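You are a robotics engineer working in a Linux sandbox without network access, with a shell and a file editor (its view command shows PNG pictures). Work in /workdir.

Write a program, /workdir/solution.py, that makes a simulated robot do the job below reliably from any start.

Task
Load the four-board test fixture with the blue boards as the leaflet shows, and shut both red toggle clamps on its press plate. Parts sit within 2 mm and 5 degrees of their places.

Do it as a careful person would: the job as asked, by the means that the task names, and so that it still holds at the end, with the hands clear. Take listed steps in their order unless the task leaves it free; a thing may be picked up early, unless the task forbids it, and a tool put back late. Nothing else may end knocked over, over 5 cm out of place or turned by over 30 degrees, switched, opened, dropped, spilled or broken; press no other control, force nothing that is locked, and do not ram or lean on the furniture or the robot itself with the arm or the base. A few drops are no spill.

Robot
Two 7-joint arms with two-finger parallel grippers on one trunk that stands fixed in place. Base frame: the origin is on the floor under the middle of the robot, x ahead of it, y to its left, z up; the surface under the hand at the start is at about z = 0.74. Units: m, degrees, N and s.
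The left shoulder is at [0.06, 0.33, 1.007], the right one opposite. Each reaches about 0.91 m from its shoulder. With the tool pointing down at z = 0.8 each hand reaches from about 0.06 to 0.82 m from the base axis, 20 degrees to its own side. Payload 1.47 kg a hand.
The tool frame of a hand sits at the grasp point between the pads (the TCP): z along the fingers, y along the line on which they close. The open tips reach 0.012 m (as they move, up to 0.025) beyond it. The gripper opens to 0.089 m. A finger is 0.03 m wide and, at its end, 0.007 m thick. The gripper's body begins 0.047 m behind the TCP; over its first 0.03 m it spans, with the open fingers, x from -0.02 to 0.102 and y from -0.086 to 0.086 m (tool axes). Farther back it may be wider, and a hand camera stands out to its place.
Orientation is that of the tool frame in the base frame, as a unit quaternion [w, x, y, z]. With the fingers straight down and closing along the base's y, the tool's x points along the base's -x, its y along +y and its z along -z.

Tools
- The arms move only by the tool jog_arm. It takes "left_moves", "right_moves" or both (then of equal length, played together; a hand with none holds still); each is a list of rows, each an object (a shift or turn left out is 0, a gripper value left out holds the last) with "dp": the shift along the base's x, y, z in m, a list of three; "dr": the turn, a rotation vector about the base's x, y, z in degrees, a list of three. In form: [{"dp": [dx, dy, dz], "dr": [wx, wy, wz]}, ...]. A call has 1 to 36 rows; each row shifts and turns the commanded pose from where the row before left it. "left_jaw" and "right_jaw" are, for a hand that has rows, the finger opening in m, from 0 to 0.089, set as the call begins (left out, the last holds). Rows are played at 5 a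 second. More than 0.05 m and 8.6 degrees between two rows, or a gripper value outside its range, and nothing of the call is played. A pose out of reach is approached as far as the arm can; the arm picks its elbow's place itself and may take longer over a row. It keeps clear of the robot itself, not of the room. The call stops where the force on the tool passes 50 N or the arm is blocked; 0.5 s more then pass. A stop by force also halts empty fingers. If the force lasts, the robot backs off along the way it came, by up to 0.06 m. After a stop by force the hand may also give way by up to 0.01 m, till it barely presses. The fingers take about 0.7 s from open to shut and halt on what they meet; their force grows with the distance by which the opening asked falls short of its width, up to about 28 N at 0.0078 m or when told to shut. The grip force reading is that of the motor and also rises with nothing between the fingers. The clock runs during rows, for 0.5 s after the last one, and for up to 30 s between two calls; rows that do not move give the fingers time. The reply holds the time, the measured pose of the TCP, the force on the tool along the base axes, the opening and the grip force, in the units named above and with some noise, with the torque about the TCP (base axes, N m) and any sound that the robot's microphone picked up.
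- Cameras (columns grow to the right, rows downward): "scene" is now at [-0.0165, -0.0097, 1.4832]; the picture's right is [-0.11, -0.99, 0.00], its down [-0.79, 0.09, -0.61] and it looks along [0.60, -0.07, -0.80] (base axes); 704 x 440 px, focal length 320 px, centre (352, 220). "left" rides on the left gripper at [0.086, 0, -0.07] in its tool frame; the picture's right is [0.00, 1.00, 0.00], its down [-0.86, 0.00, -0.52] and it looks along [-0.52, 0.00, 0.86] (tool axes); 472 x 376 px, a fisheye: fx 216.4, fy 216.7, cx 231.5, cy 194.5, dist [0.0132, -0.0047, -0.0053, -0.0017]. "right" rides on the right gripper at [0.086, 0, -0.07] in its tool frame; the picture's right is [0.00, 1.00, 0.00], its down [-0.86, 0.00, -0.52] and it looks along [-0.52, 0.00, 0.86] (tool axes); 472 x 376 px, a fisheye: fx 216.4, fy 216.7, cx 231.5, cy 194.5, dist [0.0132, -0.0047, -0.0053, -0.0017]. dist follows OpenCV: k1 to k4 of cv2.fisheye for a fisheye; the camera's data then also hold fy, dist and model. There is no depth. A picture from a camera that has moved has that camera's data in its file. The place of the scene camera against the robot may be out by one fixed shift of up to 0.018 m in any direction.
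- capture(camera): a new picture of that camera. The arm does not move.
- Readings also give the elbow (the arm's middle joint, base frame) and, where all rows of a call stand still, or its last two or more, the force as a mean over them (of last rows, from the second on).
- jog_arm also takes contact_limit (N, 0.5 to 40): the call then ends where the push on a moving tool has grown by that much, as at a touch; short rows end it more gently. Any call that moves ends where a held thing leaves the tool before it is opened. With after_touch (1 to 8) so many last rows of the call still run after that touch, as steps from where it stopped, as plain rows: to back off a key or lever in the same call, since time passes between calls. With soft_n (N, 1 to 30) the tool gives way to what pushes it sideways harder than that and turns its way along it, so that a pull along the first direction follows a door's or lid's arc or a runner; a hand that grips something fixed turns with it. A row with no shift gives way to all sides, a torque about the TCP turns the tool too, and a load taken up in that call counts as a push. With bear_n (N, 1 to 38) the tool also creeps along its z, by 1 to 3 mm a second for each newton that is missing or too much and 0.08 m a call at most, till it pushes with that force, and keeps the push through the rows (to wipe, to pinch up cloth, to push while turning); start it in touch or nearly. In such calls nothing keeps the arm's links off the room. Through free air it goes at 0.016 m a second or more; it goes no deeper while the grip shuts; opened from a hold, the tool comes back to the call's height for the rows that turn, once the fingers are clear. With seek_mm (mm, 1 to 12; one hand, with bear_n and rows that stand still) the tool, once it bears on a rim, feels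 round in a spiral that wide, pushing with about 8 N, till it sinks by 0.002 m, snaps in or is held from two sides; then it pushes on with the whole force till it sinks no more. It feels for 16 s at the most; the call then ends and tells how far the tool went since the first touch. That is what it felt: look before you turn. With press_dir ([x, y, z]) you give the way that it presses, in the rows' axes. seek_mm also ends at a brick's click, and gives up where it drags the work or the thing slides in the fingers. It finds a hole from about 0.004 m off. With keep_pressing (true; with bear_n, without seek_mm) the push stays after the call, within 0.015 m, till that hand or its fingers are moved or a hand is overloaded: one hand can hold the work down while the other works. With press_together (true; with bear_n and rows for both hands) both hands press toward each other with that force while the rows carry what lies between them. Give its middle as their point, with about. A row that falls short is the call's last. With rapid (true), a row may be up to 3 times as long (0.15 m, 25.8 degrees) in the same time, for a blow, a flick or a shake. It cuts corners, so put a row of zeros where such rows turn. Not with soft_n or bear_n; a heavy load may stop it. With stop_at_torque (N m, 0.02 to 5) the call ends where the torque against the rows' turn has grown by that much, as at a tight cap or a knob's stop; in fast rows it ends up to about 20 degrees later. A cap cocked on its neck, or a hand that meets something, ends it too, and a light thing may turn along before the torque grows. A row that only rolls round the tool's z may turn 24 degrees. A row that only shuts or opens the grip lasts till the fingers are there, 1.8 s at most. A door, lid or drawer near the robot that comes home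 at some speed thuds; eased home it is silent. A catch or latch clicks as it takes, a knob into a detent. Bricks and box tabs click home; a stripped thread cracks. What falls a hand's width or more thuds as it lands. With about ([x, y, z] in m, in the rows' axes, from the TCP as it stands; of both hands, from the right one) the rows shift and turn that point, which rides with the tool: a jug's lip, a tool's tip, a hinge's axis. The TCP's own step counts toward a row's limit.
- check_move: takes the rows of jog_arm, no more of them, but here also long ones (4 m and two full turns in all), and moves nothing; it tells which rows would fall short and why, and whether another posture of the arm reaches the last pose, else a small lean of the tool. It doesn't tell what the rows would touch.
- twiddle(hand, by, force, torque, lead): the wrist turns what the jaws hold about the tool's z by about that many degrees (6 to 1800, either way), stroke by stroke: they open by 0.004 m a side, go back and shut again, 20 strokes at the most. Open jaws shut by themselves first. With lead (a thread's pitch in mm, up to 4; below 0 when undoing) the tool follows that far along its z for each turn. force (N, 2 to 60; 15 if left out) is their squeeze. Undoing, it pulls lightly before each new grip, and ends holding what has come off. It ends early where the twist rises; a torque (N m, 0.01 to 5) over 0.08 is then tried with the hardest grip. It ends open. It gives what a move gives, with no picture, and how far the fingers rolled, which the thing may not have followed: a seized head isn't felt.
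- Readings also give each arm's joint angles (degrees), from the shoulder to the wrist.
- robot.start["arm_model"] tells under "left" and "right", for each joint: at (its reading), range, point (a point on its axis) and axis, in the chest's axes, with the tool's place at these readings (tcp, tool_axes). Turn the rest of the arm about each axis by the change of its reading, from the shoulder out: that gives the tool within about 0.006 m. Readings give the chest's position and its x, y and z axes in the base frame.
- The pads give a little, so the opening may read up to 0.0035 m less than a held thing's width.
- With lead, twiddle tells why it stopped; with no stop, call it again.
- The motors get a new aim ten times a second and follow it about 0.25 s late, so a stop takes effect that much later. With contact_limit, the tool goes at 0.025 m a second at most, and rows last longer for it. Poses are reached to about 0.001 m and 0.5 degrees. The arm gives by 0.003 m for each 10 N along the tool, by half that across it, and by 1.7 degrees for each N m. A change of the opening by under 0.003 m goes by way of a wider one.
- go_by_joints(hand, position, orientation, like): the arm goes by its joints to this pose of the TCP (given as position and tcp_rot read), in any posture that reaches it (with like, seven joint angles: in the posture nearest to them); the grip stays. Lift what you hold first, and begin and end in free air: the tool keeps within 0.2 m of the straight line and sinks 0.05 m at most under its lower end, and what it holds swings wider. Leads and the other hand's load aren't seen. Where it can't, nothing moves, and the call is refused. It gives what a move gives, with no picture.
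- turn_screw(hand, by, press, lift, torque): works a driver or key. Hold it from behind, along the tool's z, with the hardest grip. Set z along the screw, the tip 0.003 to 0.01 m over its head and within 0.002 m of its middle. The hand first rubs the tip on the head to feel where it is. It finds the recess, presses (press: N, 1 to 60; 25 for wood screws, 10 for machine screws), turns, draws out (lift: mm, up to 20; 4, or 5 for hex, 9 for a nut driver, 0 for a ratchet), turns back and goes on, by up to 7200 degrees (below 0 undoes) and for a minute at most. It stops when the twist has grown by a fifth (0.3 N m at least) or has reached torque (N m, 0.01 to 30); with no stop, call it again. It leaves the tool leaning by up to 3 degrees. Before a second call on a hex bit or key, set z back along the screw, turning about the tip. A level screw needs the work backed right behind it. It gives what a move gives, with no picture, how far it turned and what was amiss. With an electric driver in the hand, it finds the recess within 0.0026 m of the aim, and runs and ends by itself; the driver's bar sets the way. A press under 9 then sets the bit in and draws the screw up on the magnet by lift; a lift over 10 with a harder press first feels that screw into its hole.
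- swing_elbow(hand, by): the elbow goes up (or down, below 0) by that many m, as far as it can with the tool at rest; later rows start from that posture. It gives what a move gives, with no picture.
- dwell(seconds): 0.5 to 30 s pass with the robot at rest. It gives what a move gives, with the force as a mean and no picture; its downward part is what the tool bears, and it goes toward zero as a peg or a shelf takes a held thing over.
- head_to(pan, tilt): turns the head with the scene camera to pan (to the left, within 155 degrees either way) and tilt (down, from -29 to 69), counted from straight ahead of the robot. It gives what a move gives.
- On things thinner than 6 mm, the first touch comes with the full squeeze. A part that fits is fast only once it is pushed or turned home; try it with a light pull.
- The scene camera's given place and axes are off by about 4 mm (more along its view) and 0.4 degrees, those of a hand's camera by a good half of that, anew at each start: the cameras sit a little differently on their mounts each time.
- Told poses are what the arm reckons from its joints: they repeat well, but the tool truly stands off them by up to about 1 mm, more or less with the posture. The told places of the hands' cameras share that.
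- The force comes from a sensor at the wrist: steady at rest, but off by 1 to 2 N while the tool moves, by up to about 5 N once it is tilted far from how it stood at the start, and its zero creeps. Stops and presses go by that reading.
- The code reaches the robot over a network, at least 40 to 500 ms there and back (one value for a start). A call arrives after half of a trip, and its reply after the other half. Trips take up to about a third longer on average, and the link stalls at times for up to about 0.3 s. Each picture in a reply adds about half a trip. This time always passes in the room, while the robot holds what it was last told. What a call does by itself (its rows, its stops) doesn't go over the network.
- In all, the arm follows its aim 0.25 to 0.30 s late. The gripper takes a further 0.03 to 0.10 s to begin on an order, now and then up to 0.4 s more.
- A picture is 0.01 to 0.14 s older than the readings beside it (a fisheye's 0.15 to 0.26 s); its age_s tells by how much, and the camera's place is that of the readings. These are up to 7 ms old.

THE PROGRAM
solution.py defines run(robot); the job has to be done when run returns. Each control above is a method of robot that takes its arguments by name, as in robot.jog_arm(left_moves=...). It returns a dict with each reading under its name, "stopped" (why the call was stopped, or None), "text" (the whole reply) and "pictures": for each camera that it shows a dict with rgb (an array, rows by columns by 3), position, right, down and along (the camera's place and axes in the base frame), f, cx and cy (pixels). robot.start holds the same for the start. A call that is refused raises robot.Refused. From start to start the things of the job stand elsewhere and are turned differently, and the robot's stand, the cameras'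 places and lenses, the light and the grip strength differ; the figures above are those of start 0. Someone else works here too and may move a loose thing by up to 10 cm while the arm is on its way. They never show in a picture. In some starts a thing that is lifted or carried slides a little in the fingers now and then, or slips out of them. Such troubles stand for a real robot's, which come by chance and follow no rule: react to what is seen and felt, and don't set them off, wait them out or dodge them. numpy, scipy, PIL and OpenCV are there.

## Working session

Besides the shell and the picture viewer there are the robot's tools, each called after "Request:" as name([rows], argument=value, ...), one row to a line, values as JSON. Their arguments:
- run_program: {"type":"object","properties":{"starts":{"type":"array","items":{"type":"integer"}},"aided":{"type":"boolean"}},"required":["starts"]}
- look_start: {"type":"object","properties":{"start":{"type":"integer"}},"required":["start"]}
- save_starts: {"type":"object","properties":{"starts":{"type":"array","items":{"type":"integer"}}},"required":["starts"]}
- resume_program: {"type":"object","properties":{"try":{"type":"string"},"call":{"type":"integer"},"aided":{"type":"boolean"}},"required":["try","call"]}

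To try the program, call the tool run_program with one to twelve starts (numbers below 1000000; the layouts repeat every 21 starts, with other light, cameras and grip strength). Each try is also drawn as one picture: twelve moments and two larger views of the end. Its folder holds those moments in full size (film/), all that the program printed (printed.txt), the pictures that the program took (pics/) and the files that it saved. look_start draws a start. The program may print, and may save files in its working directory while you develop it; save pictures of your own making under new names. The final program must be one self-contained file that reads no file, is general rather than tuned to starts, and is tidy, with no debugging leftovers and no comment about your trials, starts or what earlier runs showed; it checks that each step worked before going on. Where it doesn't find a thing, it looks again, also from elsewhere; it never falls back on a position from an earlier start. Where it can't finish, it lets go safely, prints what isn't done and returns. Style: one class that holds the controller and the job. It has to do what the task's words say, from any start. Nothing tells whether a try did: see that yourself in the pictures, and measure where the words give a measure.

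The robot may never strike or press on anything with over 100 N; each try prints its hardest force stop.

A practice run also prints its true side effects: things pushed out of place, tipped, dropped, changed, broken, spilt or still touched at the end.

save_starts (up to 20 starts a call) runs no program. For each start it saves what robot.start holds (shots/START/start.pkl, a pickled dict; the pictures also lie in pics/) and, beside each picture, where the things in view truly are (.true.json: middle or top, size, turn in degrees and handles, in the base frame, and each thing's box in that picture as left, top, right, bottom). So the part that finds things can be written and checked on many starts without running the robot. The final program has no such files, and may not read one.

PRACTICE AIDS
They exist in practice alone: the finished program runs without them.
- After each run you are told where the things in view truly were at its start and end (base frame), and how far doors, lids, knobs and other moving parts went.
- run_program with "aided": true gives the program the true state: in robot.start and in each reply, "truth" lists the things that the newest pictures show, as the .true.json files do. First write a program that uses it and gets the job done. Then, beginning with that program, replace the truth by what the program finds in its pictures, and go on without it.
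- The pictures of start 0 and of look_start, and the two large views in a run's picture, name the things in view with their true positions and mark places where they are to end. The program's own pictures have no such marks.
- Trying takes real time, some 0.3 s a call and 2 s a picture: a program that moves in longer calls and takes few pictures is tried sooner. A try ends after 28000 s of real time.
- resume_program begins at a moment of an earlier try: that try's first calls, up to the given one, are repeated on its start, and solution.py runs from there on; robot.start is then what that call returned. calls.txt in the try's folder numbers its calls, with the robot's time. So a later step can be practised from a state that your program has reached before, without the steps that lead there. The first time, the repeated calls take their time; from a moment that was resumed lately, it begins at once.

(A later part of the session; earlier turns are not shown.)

View /workdir/pics/m.png

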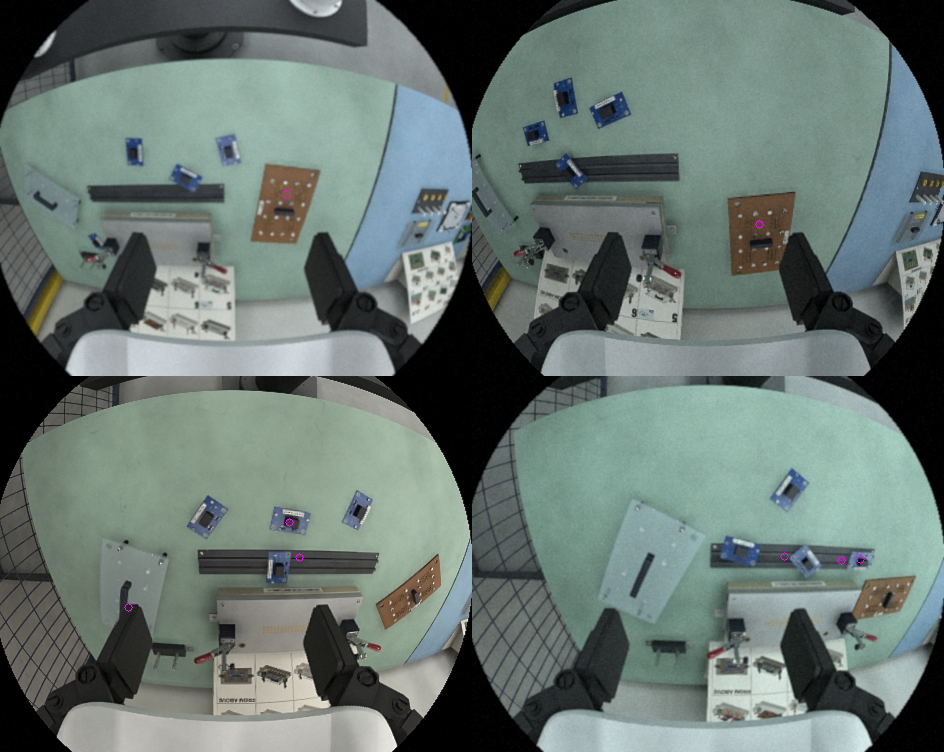

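```bash
cd /workdir && ls -la . src dev runs && cat src/a_geom.py src/b_vision.py
```

```text
.:
total 44
drwxr-xr-x  8 agent agent 4096 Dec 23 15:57 .
drwxr-xr-x 22 root  root  4096 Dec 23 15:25 ..
drwxr-xr-x  2 agent agent 4096 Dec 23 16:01 dev
drwxr-xr-x  2 agent agent 4096 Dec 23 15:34 pics
drwxr-xr-x  6 agent agent 4096 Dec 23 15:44 runs
drwxr-xr-x 23 agent agent 4096 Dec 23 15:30 shots
-rw-r--r--  1 agent agent 5033 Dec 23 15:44 solution.py
drwxr-xr-x  2 agent agent 4096 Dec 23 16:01 src
drwxr-xr-x  3 agent agent 4096 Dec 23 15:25 start0

dev:
total 76
drwxr-xr-x 2 agent agent 4096 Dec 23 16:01 .
drwxr-xr-x 8 agent agent 4096 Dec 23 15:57 ..
-rw-r--r-- 1 agent agent  256 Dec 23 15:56 M1l.npy
-rw-r--r-- 1 agent agent  256 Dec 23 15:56 M1r.npy
-rw-r--r-- 1 agent agent 2078 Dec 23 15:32 base.py
-rw-r--r-- 1 agent agent 3954 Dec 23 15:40 cam.py
-rw-r--r-- 1 agent agent 6507 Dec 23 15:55 dims.py
-rw-r--r-- 1 agent agent 1073 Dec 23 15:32 e1.py
-rw-r--r-- 1 agent agent 2345 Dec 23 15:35 e2.py
-rw-r--r-- 1 agent agent 2955 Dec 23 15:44 e3.py
-rw-r--r-- 1 agent agent  176 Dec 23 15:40 e_s1_right.npy
-rw-r--r-- 1 agent agent  176 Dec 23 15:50 e_s1_right2.npy
-rw-r--r-- 1 agent agent 1400 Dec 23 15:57 lib.py
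-rw-r--r-- 1 agent agent 4588 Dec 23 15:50 m1.py
-rw-r--r-- 1 agent agent 1830 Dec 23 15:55 m2.py
-rw-r--r-- 1 agent agent  831 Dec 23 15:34 mont.py
-rw-r--r-- 1 agent agent 1405 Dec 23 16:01 t_find.py

runs:
total 24
drwxr-xr-x 6 agent agent 4096 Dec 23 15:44 .
drwxr-xr-x 8 agent agent 4096 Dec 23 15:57 ..
drwxr-xr-x 3 agent agent 4096 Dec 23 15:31 003_start5
drwxr-xr-x 4 agent agent 4096 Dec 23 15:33 004_start5
drwxr-xr-x 4 agent agent 4096 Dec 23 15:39 005_start1
drwxr-xr-x 4 agent agent 4096 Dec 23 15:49 006_start1

src:
total 44
drwxr-xr-x 2 agent agent  4096 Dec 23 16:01 .
drwxr-xr-x 8 agent agent  4096 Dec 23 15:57 ..
-rw-r--r-- 1 agent agent  3692 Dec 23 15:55 a_geom.py
-rw-r--r-- 1 agent agent 10432 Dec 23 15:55 b_vision.py
-rw-r--r-- 1 agent agent  5202 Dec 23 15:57 c_models.py
-rw-r--r-- 1 agent agent  5706 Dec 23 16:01 d_arm.py
-rw-r--r-- 1 agent agent  2960 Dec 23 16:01 e_find.py
from types import SimpleNamespace

import cv2
import numpy as np
from scipy import ndimage
from scipy.spatial.transform import Rotation

# ------------------------------------------------------------------ poses and boxes

UP = np.array([0.0, 0.0, 1.0])


def pose(position=(0, 0, 0), rotation=None):
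    result = np.eye(4)
    result[:3, 3] = position
    if rotation is not None:
        result[:3, :3] = rotation
    return result


def turn(axis, degrees):
    return pose(rotation=Rotation.from_euler(axis, degrees, degrees=True).as_matrix())


def shift(x=0.0, y=0.0, z=0.0):
    return pose((x, y, z))


def twist(six):
    return pose(six[:3], Rotation.from_rotvec(six[3:]).as_matrix())


def inverse(frame):
    return pose(-frame[:3, :3].T @ frame[:3, 3], frame[:3, :3].T)


def apply(frame, points):
    return np.asarray(points) @ frame[:3, :3].T + frame[:3, 3]


def unit(vectors):
    return vectors / (np.linalg.norm(vectors, axis=-1, keepdims=True) + 1e-12)


def rotation_between(start, end):
    """Rotation vector in the base frame, in degrees."""
    return np.degrees(Rotation.from_matrix(end[:3, :3] @ start[:3, :3].T).as_rotvec())


def gap(a, b):
    """Distance and angle between two poses."""
    return np.linalg.norm(a[:3, 3] - b[:3, 3]), np.linalg.norm(rotation_between(a, b))


def blend(a, b, part):
    spin = Rotation.from_rotvec(np.radians(rotation_between(a, b)) * part).as_matrix()
    return pose(a[:3, 3] + (b[:3, 3] - a[:3, 3]) * part, spin @ a[:3, :3])


def heading(frame):
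    return np.degrees(np.arctan2(frame[1, 0], frame[0, 0]))


def lean(frame):
    return np.degrees(np.arccos(np.clip(frame[2, 2], -1, 1)))


def box(x, y, z):
    """A box as (pose, half sizes), from its span along each axis; one number n means -n to n."""
    spans = np.array([(-s, s) if np.isscalar(s) else sorted(s) for s in (x, y, z)], float)
    return pose(spans.mean(1)), (spans[:, 1] - spans[:, 0]) / 2


def placed(frame, boxes, grow=0.0):
    return [(frame @ middle, half + grow) for middle, half in boxes]


def hidden(points, eye, boxes):
    """Which points are hidden from the eye by one of the boxes."""
    result = np.zeros(len(points), bool)
    for middle, half in boxes:
        into = inverse(middle)
        start = apply(into, points)
        way = apply(into, eye) - start
        way[np.abs(way) < 1e-9] = 1e-9
        low, high = (-half - start) / way, (half - start) / way
        enter, leave = np.minimum(low, high).max(1), np.maximum(low, high).min(1)
        result |= (np.maximum(enter, 0) + 0.004 < np.minimum(leave, 1))
    return result


# ------------------------------------------------------------------ the gripper

def finger_reach(width):
    """How far the finger tips stand beyond the TCP at this opening."""
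    return 0.0252 - 2.1 * max(width - 0.01, 0) ** 2


def finger_boxes(width):
    tip, inner, boxes = finger_reach(width), width / 2, []
    for side in (-1, 1):
        boxes += [box(0.015, (side * inner, side * (inner + 0.007)), (tip - 0.042, tip)),
                  box(0.010, (side * inner, side * (inner + 0.0135)), (tip - 0.05, tip - 0.009)),
                  box(0.016, (side * inner, side * (inner + 0.026)), (tip - 0.08, tip - 0.04)),
                  box(0.008, (side * inner, side * (0.055 + 0.36 * width)), (tip - 0.1, tip - 0.052))]
    return boxes


PALM = [box((-0.024, 0.030), 0.052, (-0.10, -0.047))]
WRIST = [box(0.04, 0.052, (-0.16, -0.10)), box((-0.06, -0.03), 0.017, (-0.125, -0.08)),
         box((0.07, 0.11), 0.014, (-0.102, -0.066)), box((0.03, 0.075), 0.006, (-0.13, -0.085)),
         box(0.055, 0.055, (-0.30, -0.16))]
CAMERA = pose((0.086, 0, -0.07)) @ turn('y', -31.1) @ turn('z', 90)


# ------------------------------------------------------------------ pictures

def make_view(picture, mount=np.eye(4), blockers=()):
    """A picture with its camera; mount corrects the camera's told place."""
    left, _, right = np.linalg.svd(np.array([picture[k] for k in ('right', 'down', 'along')], float).T)
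    told = pose(picture['position'], left @ right)
    rgb = np.asarray(picture['rgb'], np.float32)
    rows, columns = rgb.shape[:2]
    level = np.median(rgb[rows // 8:rows * 2 // 3, columns // 5:-columns // 5].mean(2))
    return SimpleNamespace(
        told=told, frame=told @ mount, rgb=rgb / max(level, 30.0), blockers=list(blockers),
        focal=np.array([picture['f'], picture.get('fy', picture['f'])], float),
        centre=np.array([picture['cx'], picture['cy']], float), dist=picture.get('dist'))


def lens_gain(view, angle):
    return 1 + np.polyval(list(view.dist[::-1]) + [0], angle * angle)


def project(view, points, frame=None):
    local = apply(inverse(view.frame if frame is None else frame), points)
    if view.dist is None:
        return view.centre + view.focal * local[..., :2] / np.maximum(local[..., 2:], 1e-6)
    radius = np.linalg.norm(local[..., :2], axis=-1, keepdims=True) + 1e-12
    angle = np.minimum(np.arctan2(radius, local[..., 2:]), 1.4)
    return view.centre + view.focal * local[..., :2] * angle * lens_gain(view, angle) / radius


def in_picture(view, pixels, border=6):
    size = np.array(view.rgb.shape[1::-1])
    inside = np.all((pixels > border) & (pixels < size - 1 - border), -1)
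    if view.dist is not None:
        inside &= np.linalg.norm(pixels - view.centre, axis=-1) < size[0] / 2 - 4 - border
    return inside


def in_sight(view, points, blockers=()):
    return in_picture(view, project(view, points)) & ~hidden(points, view.frame[:3, 3], [*view.blockers, *blockers])


def sample(image, pixels):
    flat = pixels.reshape(-1, 2).astype(np.float32)
    rows = np.resize(flat, (len(flat) // 1000 + 1, 1000, 2))
    values = cv2.remap(image, rows, None, cv2.INTER_LINEAR, borderMode=cv2.BORDER_REPLICATE)
    return values.reshape(-1, image.shape[2])[:len(flat)].reshape(*pixels.shape[:-1], -1)


# ------------------------------------------------------------------ edge models
# An edge is a row of: point, tangent, the normals of its two faces, the colour weights by which its inner side
# stands out (zero: any change of colour), and whether it shows only as an outline of its body.

def line(start, end, face, outward, colour, outline=False, spacing=0.004):
    start, end = np.array(start, float), np.array(end, float)
    count = max(2, int(round(np.linalg.norm(end - start) / spacing)))
    points = start + np.outer((np.arange(count) + 0.75) / (count + 0.5), end - start)
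    rest = np.r_[unit(end - start), face, outward, colour, outline]
    return np.c_[points, np.tile(rest, (count, 1))]


def rectangle(x, y, z, colour, spacing=0.004, facing=1):
    middle, half = box(x, y, (z, z))
    corners = middle[:3, 3] + half * np.array([(-1, -1, 0), (1, -1, 0), (1, 1, 0), (-1, 1, 0), (-1, -1, 0)])
    return np.vstack([line(a, b, facing * UP, np.cross(unit(b - a), UP), colour, False, spacing)
                      for a, b in zip(corners, corners[1:])])


def circle(x, y, z, radius, colour, count=12, facing=1):
    angles = np.arange(count) * 2 * np.pi / count
    outward = np.c_[np.cos(angles), np.sin(angles), np.zeros(count)]
    return np.c_[(x, y, z) + radius * outward, np.cross(UP, outward), np.tile(facing * UP, (count, 1)), outward,
                 np.tile(np.r_[colour, 0], (count, 1))]


def outline(body, colour, spacing=0.004):
    """The twelve edges of a box, each of which counts where it bounds the box in the picture."""
    middle, half = body
    edges, axes = [], np.eye(3)
    for along in range(3):
        for first in (-1, 1):
            for second in (-1, 1):
                a, b = first * axes[along - 1], second * axes[along - 2]
                at, reach = middle[:3, 3] + (a + b) * half, axes[along] * half
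                edges.append(line(at - reach, at + reach, a, b, colour, True, spacing))
    return np.vstack(edges)


def visible_edges(model, frame, view, blockers=()):
    """The model's edges that show in the view: their rows, pixels and outward directions in the picture."""
    eye = apply(inverse(frame), view.frame[:3, 3])
    edges = model.edges(eye) if callable(model.edges) else model.edges
    toward = unit(eye - edges[:, :3])
    first, second = (toward * edges[:, 6:9]).sum(1), (toward * edges[:, 9:12]).sum(1)
    edges = edges[np.where(edges[:, 15] > 0, first * second < 0, first > 0.15)]
    edges = edges[~hidden(edges[:, :3], eye, model.solids)]
    edges = edges[in_sight(view, apply(frame, edges[:, :3]), blockers)]
    points = edges[:, :3]
    pixels = project(view, apply(frame, points))
    along = unit(project(view, apply(frame, points + 1e-4 * edges[:, 3:6])) - pixels)
    outward = edges[:, 9:12] + edges[:, 6:9] * edges[:, 15:]
    across = along[:, ::-1] * (1, -1)
    side = ((project(view, apply(frame, points + 1e-4 * outward)) - pixels) * across).sum(1)
    return edges, pixels, across * np.sign(side)[:, None]


def contrast(change, colour):
    """How strongly a change of colour from inside to outside fits an edge's weights."""
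    return np.where(colour.any(-1), -(change * colour).sum(-1), 2.5 * np.linalg.norm(change, axis=-1))


def match_edges(model, frame, view, reach, blockers=()):
    """Looks across each visible edge for its place in the picture."""
    edges, pixels, across = visible_edges(model, frame, view, blockers)
    if not len(edges):
        return SimpleNamespace(view=view, points=edges[:, :3], pixels=pixels, across=across, strength=np.zeros(0))
    steps = np.arange(-reach - 3, reach + 3.01, 0.5)
    spots = pixels[:, None] + steps[:, None] * across[:, None]
    sideways = across[:, None, ::-1] * (1, -1)
    profile = np.mean([sample(view.rgb, spots + s * sideways) for s in (-1, 0, 1)], 0)
    change = ndimage.gaussian_filter1d(profile, 1.4, axis=1, order=1, mode='nearest') * 6
    response = contrast(change, edges[:, None, 12:15])
    peak = (response >= np.roll(response, 1, 1)) & (response >= np.roll(response, -1, 1)) & (np.abs(steps) <= reach)
    merit = np.where(peak, np.minimum(response, 1.5) * np.exp(-0.5 * (steps / reach) ** 2), 0)
    best, row = np.clip(merit.argmax(1), 1, len(steps) - 2), np.arange(len(edges))
    before, at, after = (response[row, best + k] for k in (-1, 0, 1))
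    offset = steps[best] + 0.25 * np.clip((after - before) / np.maximum(2 * at - before - after, 1e-6), -1, 1)
    return SimpleNamespace(view=view, points=edges[:, :3], pixels=pixels + offset[:, None] * across, across=across,
                           strength=np.where(merit.max(1) > 0, at, 0))


def fit(model, frame, views, freedom, reaches=(4, 3, 2, 1.5), blockers=(), mount_freedom=None):
    """Moves the model till its edges lie on those of the pictures.

    freedom is the doubt about the first guess along and about the model's axes (m, degrees). With mount_freedom
    the camera's mount is fitted too. quality is the share of the visible edges that were found in place.
    """
    doubt = np.array([*freedom, *(mount_freedom or ())], float).reshape(-1, 3)
    doubt[1::2] = np.radians(doubt[1::2])
    doubt = doubt.ravel()
    state, starts = np.zeros(len(doubt)), [view.frame for view in views]

    def unpack(x):
        x = x * doubt
        return frame @ twist(x[:6]), twist(x[6:]) if mount_freedom else np.eye(4)

    def misses(x):
        moved, mount = unpack(x)
        return np.concatenate([((project(m.view, apply(moved, m.points), start @ mount) - m.pixels) * m.across).sum(1)
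                               for m, start in zip(matches, starts)])

    for reach in reaches:
        moved, mount = unpack(state)
        matches = [match_edges(model, moved, SimpleNamespace(**{**vars(view), 'frame': view.frame @ mount}), reach,
                               blockers) for view in views]
        strength = np.concatenate([m.strength for m in matches])
        if len(strength) < 12:
            return SimpleNamespace(frame=frame, mount=np.eye(4), quality=0.0, count=0)
        trust = np.clip((strength - 0.1) / 0.5, 0, 1)
        miss = misses(state)
        slope = np.array([(misses(state + 1e-3 * e) - miss) / 1e-3 for e in np.eye(len(state))]).T
        step = np.zeros(len(state))
        for width in (reach, reach / 2, reach / 3, reach / 4, reach / 4):
            weight = trust / (1 + ((miss + slope @ step) / width) ** 2) ** 2
            step = -np.linalg.solve(slope.T @ (slope * weight[:, None]) + np.eye(len(state)),
                                    slope.T @ (weight * miss) + state)
        state = state + step
    found = (np.abs(misses(state)) < 0.8) & (strength > 0.2)
    moved, mount = unpack(state)
    return SimpleNamespace(frame=moved, mount=mount, quality=found.mean(), count=int(found.sum()))


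def sweep(model, frames, views, radius, blockers=()):
    """Slides each of the poses over the bench within the radius; gives (score, pose), the best first."""
    per_pixel = min(np.linalg.norm(v.frame[:3, 3] - frames[0][:3, 3]) / v.focal[0] for v in views)
    ticks = np.linspace(-radius, radius, 2 * min(int(np.ceil(radius / (2 * per_pixel))), 10) + 1)
    moves = np.stack(np.meshgrid(ticks, ticks), -1).reshape(-1, 2)
    blur = max(1.3, 0.6 * (ticks[1] - ticks[0]) / per_pixel)
    slopes = [np.dstack(np.gradient(cv2.GaussianBlur(v.rgb, (0, 0), blur), axis=(1, 0))) * 2.5 * blur for v in views]
    results = []
    for frame in frames:
        total, count = np.zeros(len(moves)), 20
        for view, slope in zip(views, slopes):
            edges, pixels, across = visible_edges(model, frame, view, blockers)
            if not len(edges):
                continue
            points = apply(frame, edges[:, :3])
            drift = np.stack([(project(view, points + 1e-3 * e) - pixels) / 1e-3 for e in np.eye(3)[:2]])
            spots = pixels + np.tensordot(moves, drift, 1)
            change = (sample(slope[..., :3], spots) * across[:, :1] + sample(slope[..., 3:], spots) * across[:, 1:])
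            total += np.clip(contrast(change, edges[:, 12:15]), -0.6, 0.6).sum(1)
            count += len(edges)
        results.append((total.max() / count, shift(*moves[total.argmax()]) @ frame))
    return sorted(results, key=lambda result: -result[0])
```

```bash
cd /workdir && cat src/c_models.py src/d_arm.py src/e_find.py && cat dev/lib.py dev/base.py dev/t_find.py
```

```text
# ------------------------------------------------------------------ the parts
# Each part has x along its length, y toward the back of the fixture and its origin in the middle of its underside;
# the fixture's origin is in the middle of its top.

LIGHT, BLUE, BROWN, GOLD, CLEAR, GREY, RED, ANY = np.array(
    [(0.8, 0.8, 0.8), (-1.5, -1.5, 3), (3, -3, 0), (2, 2, -4), (0, -7, 7), (4, -3, 0), (3, -1.5, -1.5), (0, 0, 0)], float)
DARK = -LIGHT
SIDES = (-1, 1)
FIXTURE_HEIGHT = 0.042
BUSHES = [(side * 0.106, 0.052) for side in SIDES]
SLOTS = [(side * 0.052, row * 0.031) for row in (1, -1) for side in SIDES]
SLOT_HEIGHT = 0.011
POST_LENGTH = 0.073
CLAMP_PIVOT, CLAMP_OPEN = (0.135, 0.045), 58.0


def fixture_model():
    edges = [rectangle((x - 0.002, x + 0.002), (y - 0.002, y + 0.002), 0, GOLD, 0.01)[::2]
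             for x in 0.008 * (np.arange(16) - 7.5) for y in (-0.008, 0, 0.008)]
    edges.append(rectangle(0.1588, 0.0838, 0, GREY, 0.008))
    solids = []
    for side, (x, y) in zip(SIDES, BUSHES):
        inner, outer, half, top = side * 0.1236, side * 0.162, 0.0197, 0.0375
        solids += [box((inner, outer), half, (0, top)), box((inner, side * 0.21), 0.012, (top, 0.11))]
        edges += [circle(x, y, 0, 0.009, GOLD, 16), circle(x, y, 0, 0.0048, DARK, 16),
                  line((inner, -half, 0), (inner, half, 0), (-side, 0, 0), -UP, DARK, True)]
        for end in SIDES:
            foot, face = (inner, end * half, 0), (0, end, 0)
            edges += [line(foot, (inner, end * half, top), (-side, 0, 0), face, DARK, True),
                      line(foot, (side * 0.155, end * half, 0), face, -UP, DARK, True)]
    return SimpleNamespace(name='fixture', edges=np.vstack(edges), solids=solids)


def holder_model():
    body = box(0.045, 0.016, (0, 0.0192))
    posts = [box((side * 0.019, side * 0.031), 0.006, (0, 0.077)) for side in SIDES]
    return SimpleNamespace(name='post holder', edges=outline(body, DARK), solids=[body] + posts)


def post_model():
    def edges(eye):
        toward = unit(eye * (1, 1, 0))
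        sideways = np.cross(UP, toward)
        flanks = [line(0.005 * side * sideways + 0.003 * UP, 0.005 * side * sideways + 0.062 * UP, toward,
                       side * sideways, ANY, False, 0.002) for side in SIDES]
        foot = circle(0, 0, 0.001, 0.005, ANY, 48)
        return np.vstack(flanks + [foot[foot[:, 9:12] @ toward > 0.2]])

    return SimpleNamespace(name='guide post', edges=edges, solids=[], bulk=[box(0.005, 0.005, (0, POST_LENGTH))])


def nest_model():
    grip = box(0.0055, 0.0253, (0.005, 0.025))
    edges = [rectangle(0.12, 0.07, 0.005, BROWN, 0.008), outline(grip, 0.5 * DARK - 0.7 * BROWN),
             rectangle(0.0202, (-0.067, -0.057), 0.005, LIGHT)]
    edges += [circle(x, y, 0.005, 0.0051, -BROWN, 16) for x, y in BUSHES]
    edges += [circle(x + i * 0.029, y + j * 0.016, SLOT_HEIGHT, 0.00415, LIGHT)
              for x, y in SLOTS for i in SIDES for j in SIDES]
    return SimpleNamespace(name='probe nest', edges=np.vstack(edges), solids=[grip], top=0.005,
                           bulk=[box(0.12, 0.07, (0, 0.005)), box(0.085, 0.051, (0.005, SLOT_HEIGHT)), grip])


def board_model():
    card = box(0.035, 0.022, (0, 0.0016))
    relay, plug = box(0.0119, 0.008, (0.0016, 0.0173)), box(0.0201, (0.0136, 0.0206), (0.0016, 0.0075))
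    edges = [rectangle(0.035, 0.022, 0.0016, BLUE, 0.003), outline(relay, 0.5 * DARK - 0.7 * BLUE, 0.003),
             rectangle(0.0201, (0.0136, 0.0206), 0.0075, LIGHT, 0.003)]
    for side in SIDES:
        edges += [circle(side * 0.029, -0.016, 0.0016, 0.0039, 0.6 * GOLD, 16),
                  circle(side * 0.029, -0.016, 0.0016, 0.0022, 1.5 * DARK, 10)]
    return SimpleNamespace(name='board', edges=np.vstack(edges), solids=[relay, plug], top=0.0016,
                           bulk=[card, plug, relay])


def plate_model():
    sheet, bar = box(0.1198, 0.0698, (0.027, 0.035)), box(0.0444, 0.0067, (0.0518, 0.0637))
    stems = [box((side * 0.0337, side * 0.0445), 0.0062, (0.035, 0.0518)) for side in SIDES]
    screws = np.array([(side * 0.108, y, 0.0355) for side in SIDES for y in (-0.054, 0.030)])
    legs = [box((x - 0.004, x + 0.004), (y - 0.004, y + 0.004), (0, 0.027)) for x, y, _ in screws]
    edges = [outline(sheet, CLEAR, 0.008), outline(bar, DARK)] + [outline(stem, DARK) for stem in stems]
    return SimpleNamespace(name='press plate', edges=np.vstack(edges), solids=[bar] + stems, screws=screws, top=0.035,
                           bulk=[sheet, box(0.078, 0.038, (0.0076, 0.027)), *legs, *stems, bar])


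def lever_model():
    """The red grip of a clamp, with z from its pivot to its end."""
    def edges(eye):
        toward = unit(eye * (1, 1, 0))
        sideways = np.cross(UP, toward)
        return np.vstack([line(0.0068 * side * sideways + 0.05 * UP, 0.0072 * side * sideways + 0.074 * UP, toward,
                               side * sideways, RED, False, 0.002) for side in SIDES])

    return SimpleNamespace(name='clamp lever', edges=edges, solids=[])


FIXTURE, HOLDER, POST, NEST, BOARD, PLATE, LEVER = (
    make() for make in (fixture_model, holder_model, post_model, nest_model, board_model, plate_model, lever_model))


# ------------------------------------------------------------------ the arms

def make_arm(description, chest):
    axes = unit(np.array(description['axis'], float)) @ chest[:3, :3].T
    points = apply(chest, description['point'])
    return SimpleNamespace(
        at=np.radians(description['at']), limits=np.radians(description['range']), axes=axes, points=points,
        cross=np.cross(np.eye(3), axes[:, None]), shoulder=points[0],
        tool=chest @ pose(description['tcp'], np.array(description['tool_axes'], float).T))


def forward(arm, joints):
    """For rows of joint angles: the tool's poses, and the axes and points of the joints."""
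    frames = np.tile(np.eye(4), (len(joints), 1, 1))
    axes, points = np.zeros((2, len(joints), 7, 3))
    for k in range(7):
        axes[:, k] = frames[:, :3, :3] @ arm.axes[k]
        points[:, k] = frames[:, :3, :3] @ arm.points[k] + frames[:, :3, 3]
        angle, cross = (joints[:, k] - arm.at[k])[:, None, None], arm.cross[k]
        step = np.tile(np.eye(4), (len(joints), 1, 1))
        step[:, :3, :3] += np.sin(angle) * cross + (1 - np.cos(angle)) * (cross @ cross)
        step[:, :3, 3] = arm.points[k] - step[:, :3, :3] @ arm.points[k]
        frames = frames @ step
    return frames @ arm.tool, axes, points


def solve(arm, targets):
    """Joint angles (degrees) that reach the poses with the elbow up, and their strain (inf: out of bounds)."""
    targets = np.asarray(targets)
    wrists = targets[:, :3, 3] - 0.25 * targets[:, :3, 2] - arm.shoulder
    joints = np.tile(np.radians([0.0, 20, 0, 95, 0, 65, 0]), (len(targets), 1))
    joints[:, 0] = np.arctan2(wrists[:, 1], wrists[:, 0]) * np.sign(arm.axes[0, 2])
    local = np.einsum('nji,nj->ni', forward(arm, joints)[0][:, :3, :3], targets[:, :3, 0])
    joints[:, 6] = np.arctan2(local[:, 1], local[:, 0]) * np.sign(arm.axes[6] @ arm.tool[:3, 2])
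    for _ in range(18):
        frames, axes, points = forward(arm, joints)
        spin = Rotation.from_matrix(targets[:, :3, :3] @ frames[:, :3, :3].transpose(0, 2, 1)).as_rotvec()
        miss = np.c_[targets[:, :3, 3] - frames[:, :3, 3], 0.3 * spin]
        slope = np.concatenate([np.cross(axes, frames[:, None, :3, 3] - points), 0.3 * axes], 2)
        slope[:, 2] = 0
        step = (slope @ np.linalg.solve(slope.transpose(0, 2, 1) @ slope + 1e-4 * np.eye(6), miss[..., None]))[..., 0]
        joints += step / np.maximum(1, np.abs(step).max(1, keepdims=True) / 0.4)
        joints[:, 3] = np.clip(joints[:, 3], np.radians(28), np.radians(175))
    joints = (np.degrees(joints) + 180) % 360 - 180
    spare = np.c_[joints[:, 3] - 35, 160 - joints[:, 3], 100 - np.abs(joints[:, 4]), joints[:, 5] - 5,
                  166 - np.abs(joints[:, 6]), 100 - np.abs(joints[:, 0])]
    strain = (np.clip(1 - spare / 25, 0, None) ** 2).sum(1)
    return joints, np.where((np.linalg.norm(miss, axis=1) < 5e-4) & (spare.min(1) > 0), strain, np.inf)


def tilt_and_roll(frame):
    """Splits a tool's orientation into a tilt away from straight down (rotation vector) and a roll about its z."""
    axis = np.cross(-UP, frame[:3, 2])
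    tilt = unit(axis) * np.arctan2(np.linalg.norm(axis), -frame[2, 2])
    rest = turn('y', 180)[:3, :3] @ Rotation.from_rotvec(-tilt).as_matrix() @ frame[:3, :3]
    return np.r_[tilt, np.arctan2(rest[1, 0], rest[0, 0])]


def swing(arm, start, end, step=0.03, degrees=7.0):
    """Poses on the straight way between two poses, rolling the way round that the wrist allows."""
    first, last = tilt_and_roll(start), tilt_and_roll(end)
    joints = solve(arm, [start, end])[0]
    wanted = np.radians(joints[1, 6] - joints[0, 6]) * np.sign(arm.axes[6] @ arm.tool[:3, 2])
    last[3] += 2 * np.pi * np.round((wanted - (last[3] - first[3])) / (2 * np.pi))
    change = last - first
    angle = np.degrees(np.linalg.norm(change[:3]) + abs(change[3]))
    count = int(np.ceil(max(gap(start, end)[0] / step, angle / degrees, 1e-6)))
    poses = []
    for part in np.arange(1, count + 1) / count:
        now = first + part * change
        spin = twist(np.r_[0, 0, 0, now[:3]]) @ turn('y', 180) @ turn('z', np.degrees(now[3]))
        poses.append(pose(start[:3, 3] + part * (end[:3, 3] - start[:3, 3]), spin[:3, :3]))
    return poses


# ------------------------------------------------------------------ keeping clear

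CORNERS = np.array([(x, y, z) for x in SIDES for y in SIDES for z in SIDES], float)


def solid(boxes, wire=False):
    """Boxes as arrays, with their corners or, for a wire frame, with points along their edges."""
    points = [apply(middle, CORNERS * half) for middle, half in boxes]
    if wire:
        points += [apply(middle, outline(box(*half), ANY, 0.008)[:, :3]) for middle, half in boxes]
    return SimpleNamespace(middles=np.array([m for m, _ in boxes]), halves=np.array([h for _, h in boxes]),
                           points=np.vstack(points))


def distance(points, body):
    """The least distance from the points to the body's boxes; below zero inside one."""
    centre = (points.min(0) + points.max(0)) / 2
    radius = np.linalg.norm(points - centre, axis=1).max()
    away = np.abs(np.einsum('bi,bij->bj', centre - body.middles[:, :3, 3], body.middles[:, :3, :3])) - body.halves
    near = np.linalg.norm(np.maximum(away, 0), axis=1) < radius + 0.04
    if not near.any():
        return 0.04
    beyond = np.abs((points - body.middles[near, None, :3, 3]) @ body.middles[near, :3, :3]) - body.halves[near, None]
    return (np.linalg.norm(np.maximum(beyond, 0), axis=2) + np.minimum(beyond.max(2), 0)).min()


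def clearance(tool, body, room):
    return min(distance(apply(tool, body.points), room), distance(apply(inverse(tool), room.points), body), 0.04)


# ------------------------------------------------------------------ finding the parts

LYING = (0.01, 0.01, 0.002, 0.5, 0.5, 5)
LOOSE = (0.01, 0.01, 0.008, 10, 10, 5)
CELL = 0.003


def plan_view(view, height):
    """The picture as a map of the plane at this height: its points, and its colours against those of the mat."""
    points = np.stack(np.meshgrid(np.arange(0.1, 1.0, CELL), np.arange(-0.8, 0.8, CELL), [height]), -1)[:, :, 0]
    pixels = project(view, points)
    inside = in_picture(view, pixels)
    colours = sample(view.rgb, pixels)
    green = inside & (2 * colours[..., 1] - colours[..., 0] - colours[..., 2] > 0.12)
    mat = np.median(colours[green], 0) if green.any() else np.ones(3)
    return points, np.where(inside[..., None], colours / mat, 1.0)


def spread(mask, size):
    return cv2.GaussianBlur(mask.astype(np.float32), (0, 0), size / CELL)


def colour_spots(model, view, height):
    """Places at this height where the colours suggest the part, the likeliest first."""
    points, colours = plan_view(view, height)
    red, green, blue = np.moveaxis(colours / (colours.mean(2, keepdims=True) + 0.1), 2, 0)
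    if model is BOARD:
        mask = (blue - green > 0.3) & (blue - red > 0.3)
        score = spread(mask, 0.016) - spread(mask, 0.05)
    elif model is NEST:
        score = spread((red - green > 0.35) & (red - blue > 0.35), 0.045) - 0.2
    elif model is PLATE:
        pale = (blue - green > 0.07) & (blue - red > -0.01) & (blue - green < 0.3) & (colours.mean(2) > 0.7)
        score = 3 * spread(colours.mean(2) < 0.6, 0.014) * spread(pale, 0.04)
    else:
        score = spread((red - green > 0.9) & (red - blue > 0.8), 0.006)
    peaks = (score == ndimage.maximum_filter(score, 15)) & (score > 0.1)
    spots = points[peaks][np.argsort(-score[peaks])]
    return spots[in_sight(view, spots)]


def settle(model, guesses, views, radius, freedom, blockers=(), tries=3):
    """The best fit near the guessed poses."""
    fits = [fit(model, frame, views, freedom, (3, 3, 2, 2, 1.5), blockers)
            for _, frame in sweep(model, guesses, views, radius, blockers)[:tries]]
    best = max(fits, key=lambda found: found.quality)
    if model is PLATE and screw_marks(best.frame @ turn('z', 180), views) > screw_marks(best.frame, views):
        best.frame = best.frame @ turn('z', 180)
    return best


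def screw_marks(frame, views):
    """How clearly the plate's screws show where this pose puts them; they tell its front from its back."""
    total, patch = 0.0, np.stack(np.meshgrid(*[np.linspace(-0.004, 0.004, 7)] * 2, [0]), -1).reshape(-1, 3)
    for view in views:
        both = [apply(frame, PLATE.screws * (1, side, 1)) for side in SIDES]
        for screw in PLATE.screws[in_sight(view, both[0]) & in_sight(view, both[1])]:
            light = sample(view.rgb, project(view, apply(frame, screw + patch))).mean(1)
            total += np.median(light) - light.min() + light.std()
    return total
import sys,pickle,glob,os,time,json; sys.path.insert(0,'/workdir/dev')
for _f in sorted(glob.glob('/workdir/src/*.py')): exec(compile(open(_f).read(),_f,'exec'))
from cam import save,grid
from base import qmat
np.set_printoptions(precision=4,suppress=True,linewidth=170)
def getview(n,hand,mount=np.eye(4)):
    p=pickle.load(open('runs/'+n+'.pkl','rb')); r=p['reading']
    tool=pose(r[hand+'_position'],qmat(r[hand+'_tcp_rot']))
    v=make_view(p,mount,placed(tool,finger_boxes(r[hand+'_grip_width'])+PALM,0.003)); v.raw=p['rgb']; v.tool=tool; return v
def draw(model,frame,view,sc=3,crop=True,reach=1.5,blockers=(),im=None):
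    m=match_edges(model,frame,view,reach,blockers); px=project(view,apply(frame,m.points)); miss=((px-m.pixels)*m.across).sum(1)
    if im is None: im=cv2.resize((255*np.clip(view.rgb*0.5,0,1)**0.8).astype(np.uint8),None,fx=sc,fy=sc,interpolation=cv2.INTER_CUBIC)
    for p,s,d in zip(px,m.strength,miss):
        c=(0,255,0) if s>0.2 and abs(d)<0.8 else (255,255,0) if s>0.2 else (255,0,0)
        cv2.circle(im,tuple(int(round(((a+.5)*sc-.5)*16)) for a in p),14,c,-1,cv2.LINE_AA,4)
    if crop and len(px):
        g=10 if crop is True else crop
        lo=np.maximum((px.min(0)-g)*sc,0).astype(int); hi=((px.max(0)+g)*sc).astype(int); im=im[lo[1]:hi[1],lo[0]:hi[0]]
    return im
def show(f): return f'{np.round(f[:3,3]*1e3,1)} yaw {heading(f):.2f} lean {lean(f):.2f}'
import numpy as np, pickle
from scipy.spatial.transform import Rotation as Rot
DOWN = np.array([[-1.,0,0],[0,1,0],[0,0,-1]])
def rz(a): return Rot.from_euler('z',a,degrees=True).as_matrix()
def ry(a): return Rot.from_euler('y',a,degrees=True).as_matrix()
def rx(a): return Rot.from_euler('x',a,degrees=True).as_matrix()
def qmat(q): return Rot.from_quat([q[1],q[2],q[3],q[0]]).as_matrix()
CAM=np.array([0.086,0,-0.07])
class B:
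    def __init__(s,robot):
        s.r=robot; s.last=robot.start; s.n=0; s.log=[]
    def pose(s,h): return np.array(s.last[h+'_position']),qmat(s.last[h+'_tcp_rot'])
    def call(s,name,**k):
        r=getattr(s.r,name)(**k)
        if 'left_position' in r: s.last=r
        return r
    def rows(s,h,p,R,step=0.04,ang=8):
        p0,R0=s.pose(h)
        d=np.array(p)-p0; w=np.degrees(Rot.from_matrix(R@R0.T).as_rotvec())
        n=max(1,int(np.ceil(max(np.linalg.norm(d)/step,np.linalg.norm(w)/ang))))
        return [{'dp':list(map(float,d/n)),'dr':list(map(float,w/n))}]*n
    def move(s,h,p,R=None,step=0.04,ang=8,jaw=None,still=0,**k):
        if R is None: R=s.pose(h)[1]
        rows=s.rows(h,p,R,step,ang)+[{'dp':[0,0,0]}]*still
        if jaw is not None: k[h+'_jaw']=jaw
        for i in range(0,len(rows),36):
            r=s.call('jog_arm',**{h+'_moves':rows[i:i+36]},**k)
            if r['stopped']: break
        p1,R1=s.pose(h)
        print(h,'t',r['time'],'at',p1,'err',np.round((p1-p)*1000,1),round(np.degrees(Rot.from_matrix(R1@R.T).magnitude()),2),'F',r[h+'_contact_force'],'w',r[h+'_grip_width'],'stop',r['stopped'],list(r.get('pictures',{})))
        return r
    def snap(s,cam,name):
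        r=s.call('capture',camera=cam)
        p=r['pictures'][cam]
        d=dict(p); d['reading']={k:v for k,v in s.last.items() if k not in('pictures','text')}
        pickle.dump(d,open(name+'.pkl','wb'))
        return p
    def look(s,h,target,dist,R,name):
        along=R@np.array([-0.52,0,0.86]); along/=np.linalg.norm(along)
        c=np.array(target)-dist*along
        s.move(h,c-R@CAM,R,still=2)
        return s.snap(h,name)
exec(open('dev/lib.py').read())
def truth(s):
    th={}
    for c in ['scene','left','right']:
        for t in json.load(open(f'shots/{s}/pics/000_{c}.true.json'))['things']: th[(t['name'],tuple(t['centre']))]=t
    return list(th.values())
for s in map(int,sys.argv[1:]):
    st=pickle.load(open(f'shots/{s}/start.pkl','rb')); T=truth(s); t0=time.time(); out=f'{s}: '
    for h in ('left','right'):
        tool=pose(st[h+'_position'],qmat(st[h+'_tcp_rot']))
        v=make_view(st['pictures'][h],np.eye(4),placed(tool,finger_boxes(0.089)+PALM,0.003))
        for mod,nm,z,rad,stp,n in [(BOARD,'timer board',.745,.015,10,6),(NEST,'probe nest',.745,.03,4,1),(PLATE,'press plate',.798,.02,4,2)]:
            if (mod is NEST and h=='right') or (mod is PLATE and h=='left'): continue
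            for sp in colour_spots(mod,v,z)[:n]:
                r=settle(mod,[shift(sp[0],sp[1],.742 if mod is BOARD else .74)@turn('z',a) for a in range(0,180 if mod is PLATE else 360,stp)],[v],rad,LOOSE if mod is BOARD else LYING)
                t=min([t for t in T if t['name']==nm],key=lambda t:np.hypot(*(np.array(t['centre'][:2])-r.frame[:2,3])))
                d=np.hypot(*(np.array(t['centre'][:2])-r.frame[:2,3]))*1e3
                out+=f"{h[0]}{nm.split()[1][0]}[q{r.quality:.2f} "+(f"d{d:.0f} a{(heading(r.frame)-t['yaw']+180)%360-180:.0f}" if d<40 else 'FALSE')+"] "
    print(out,round(time.time()-t0,1))
```

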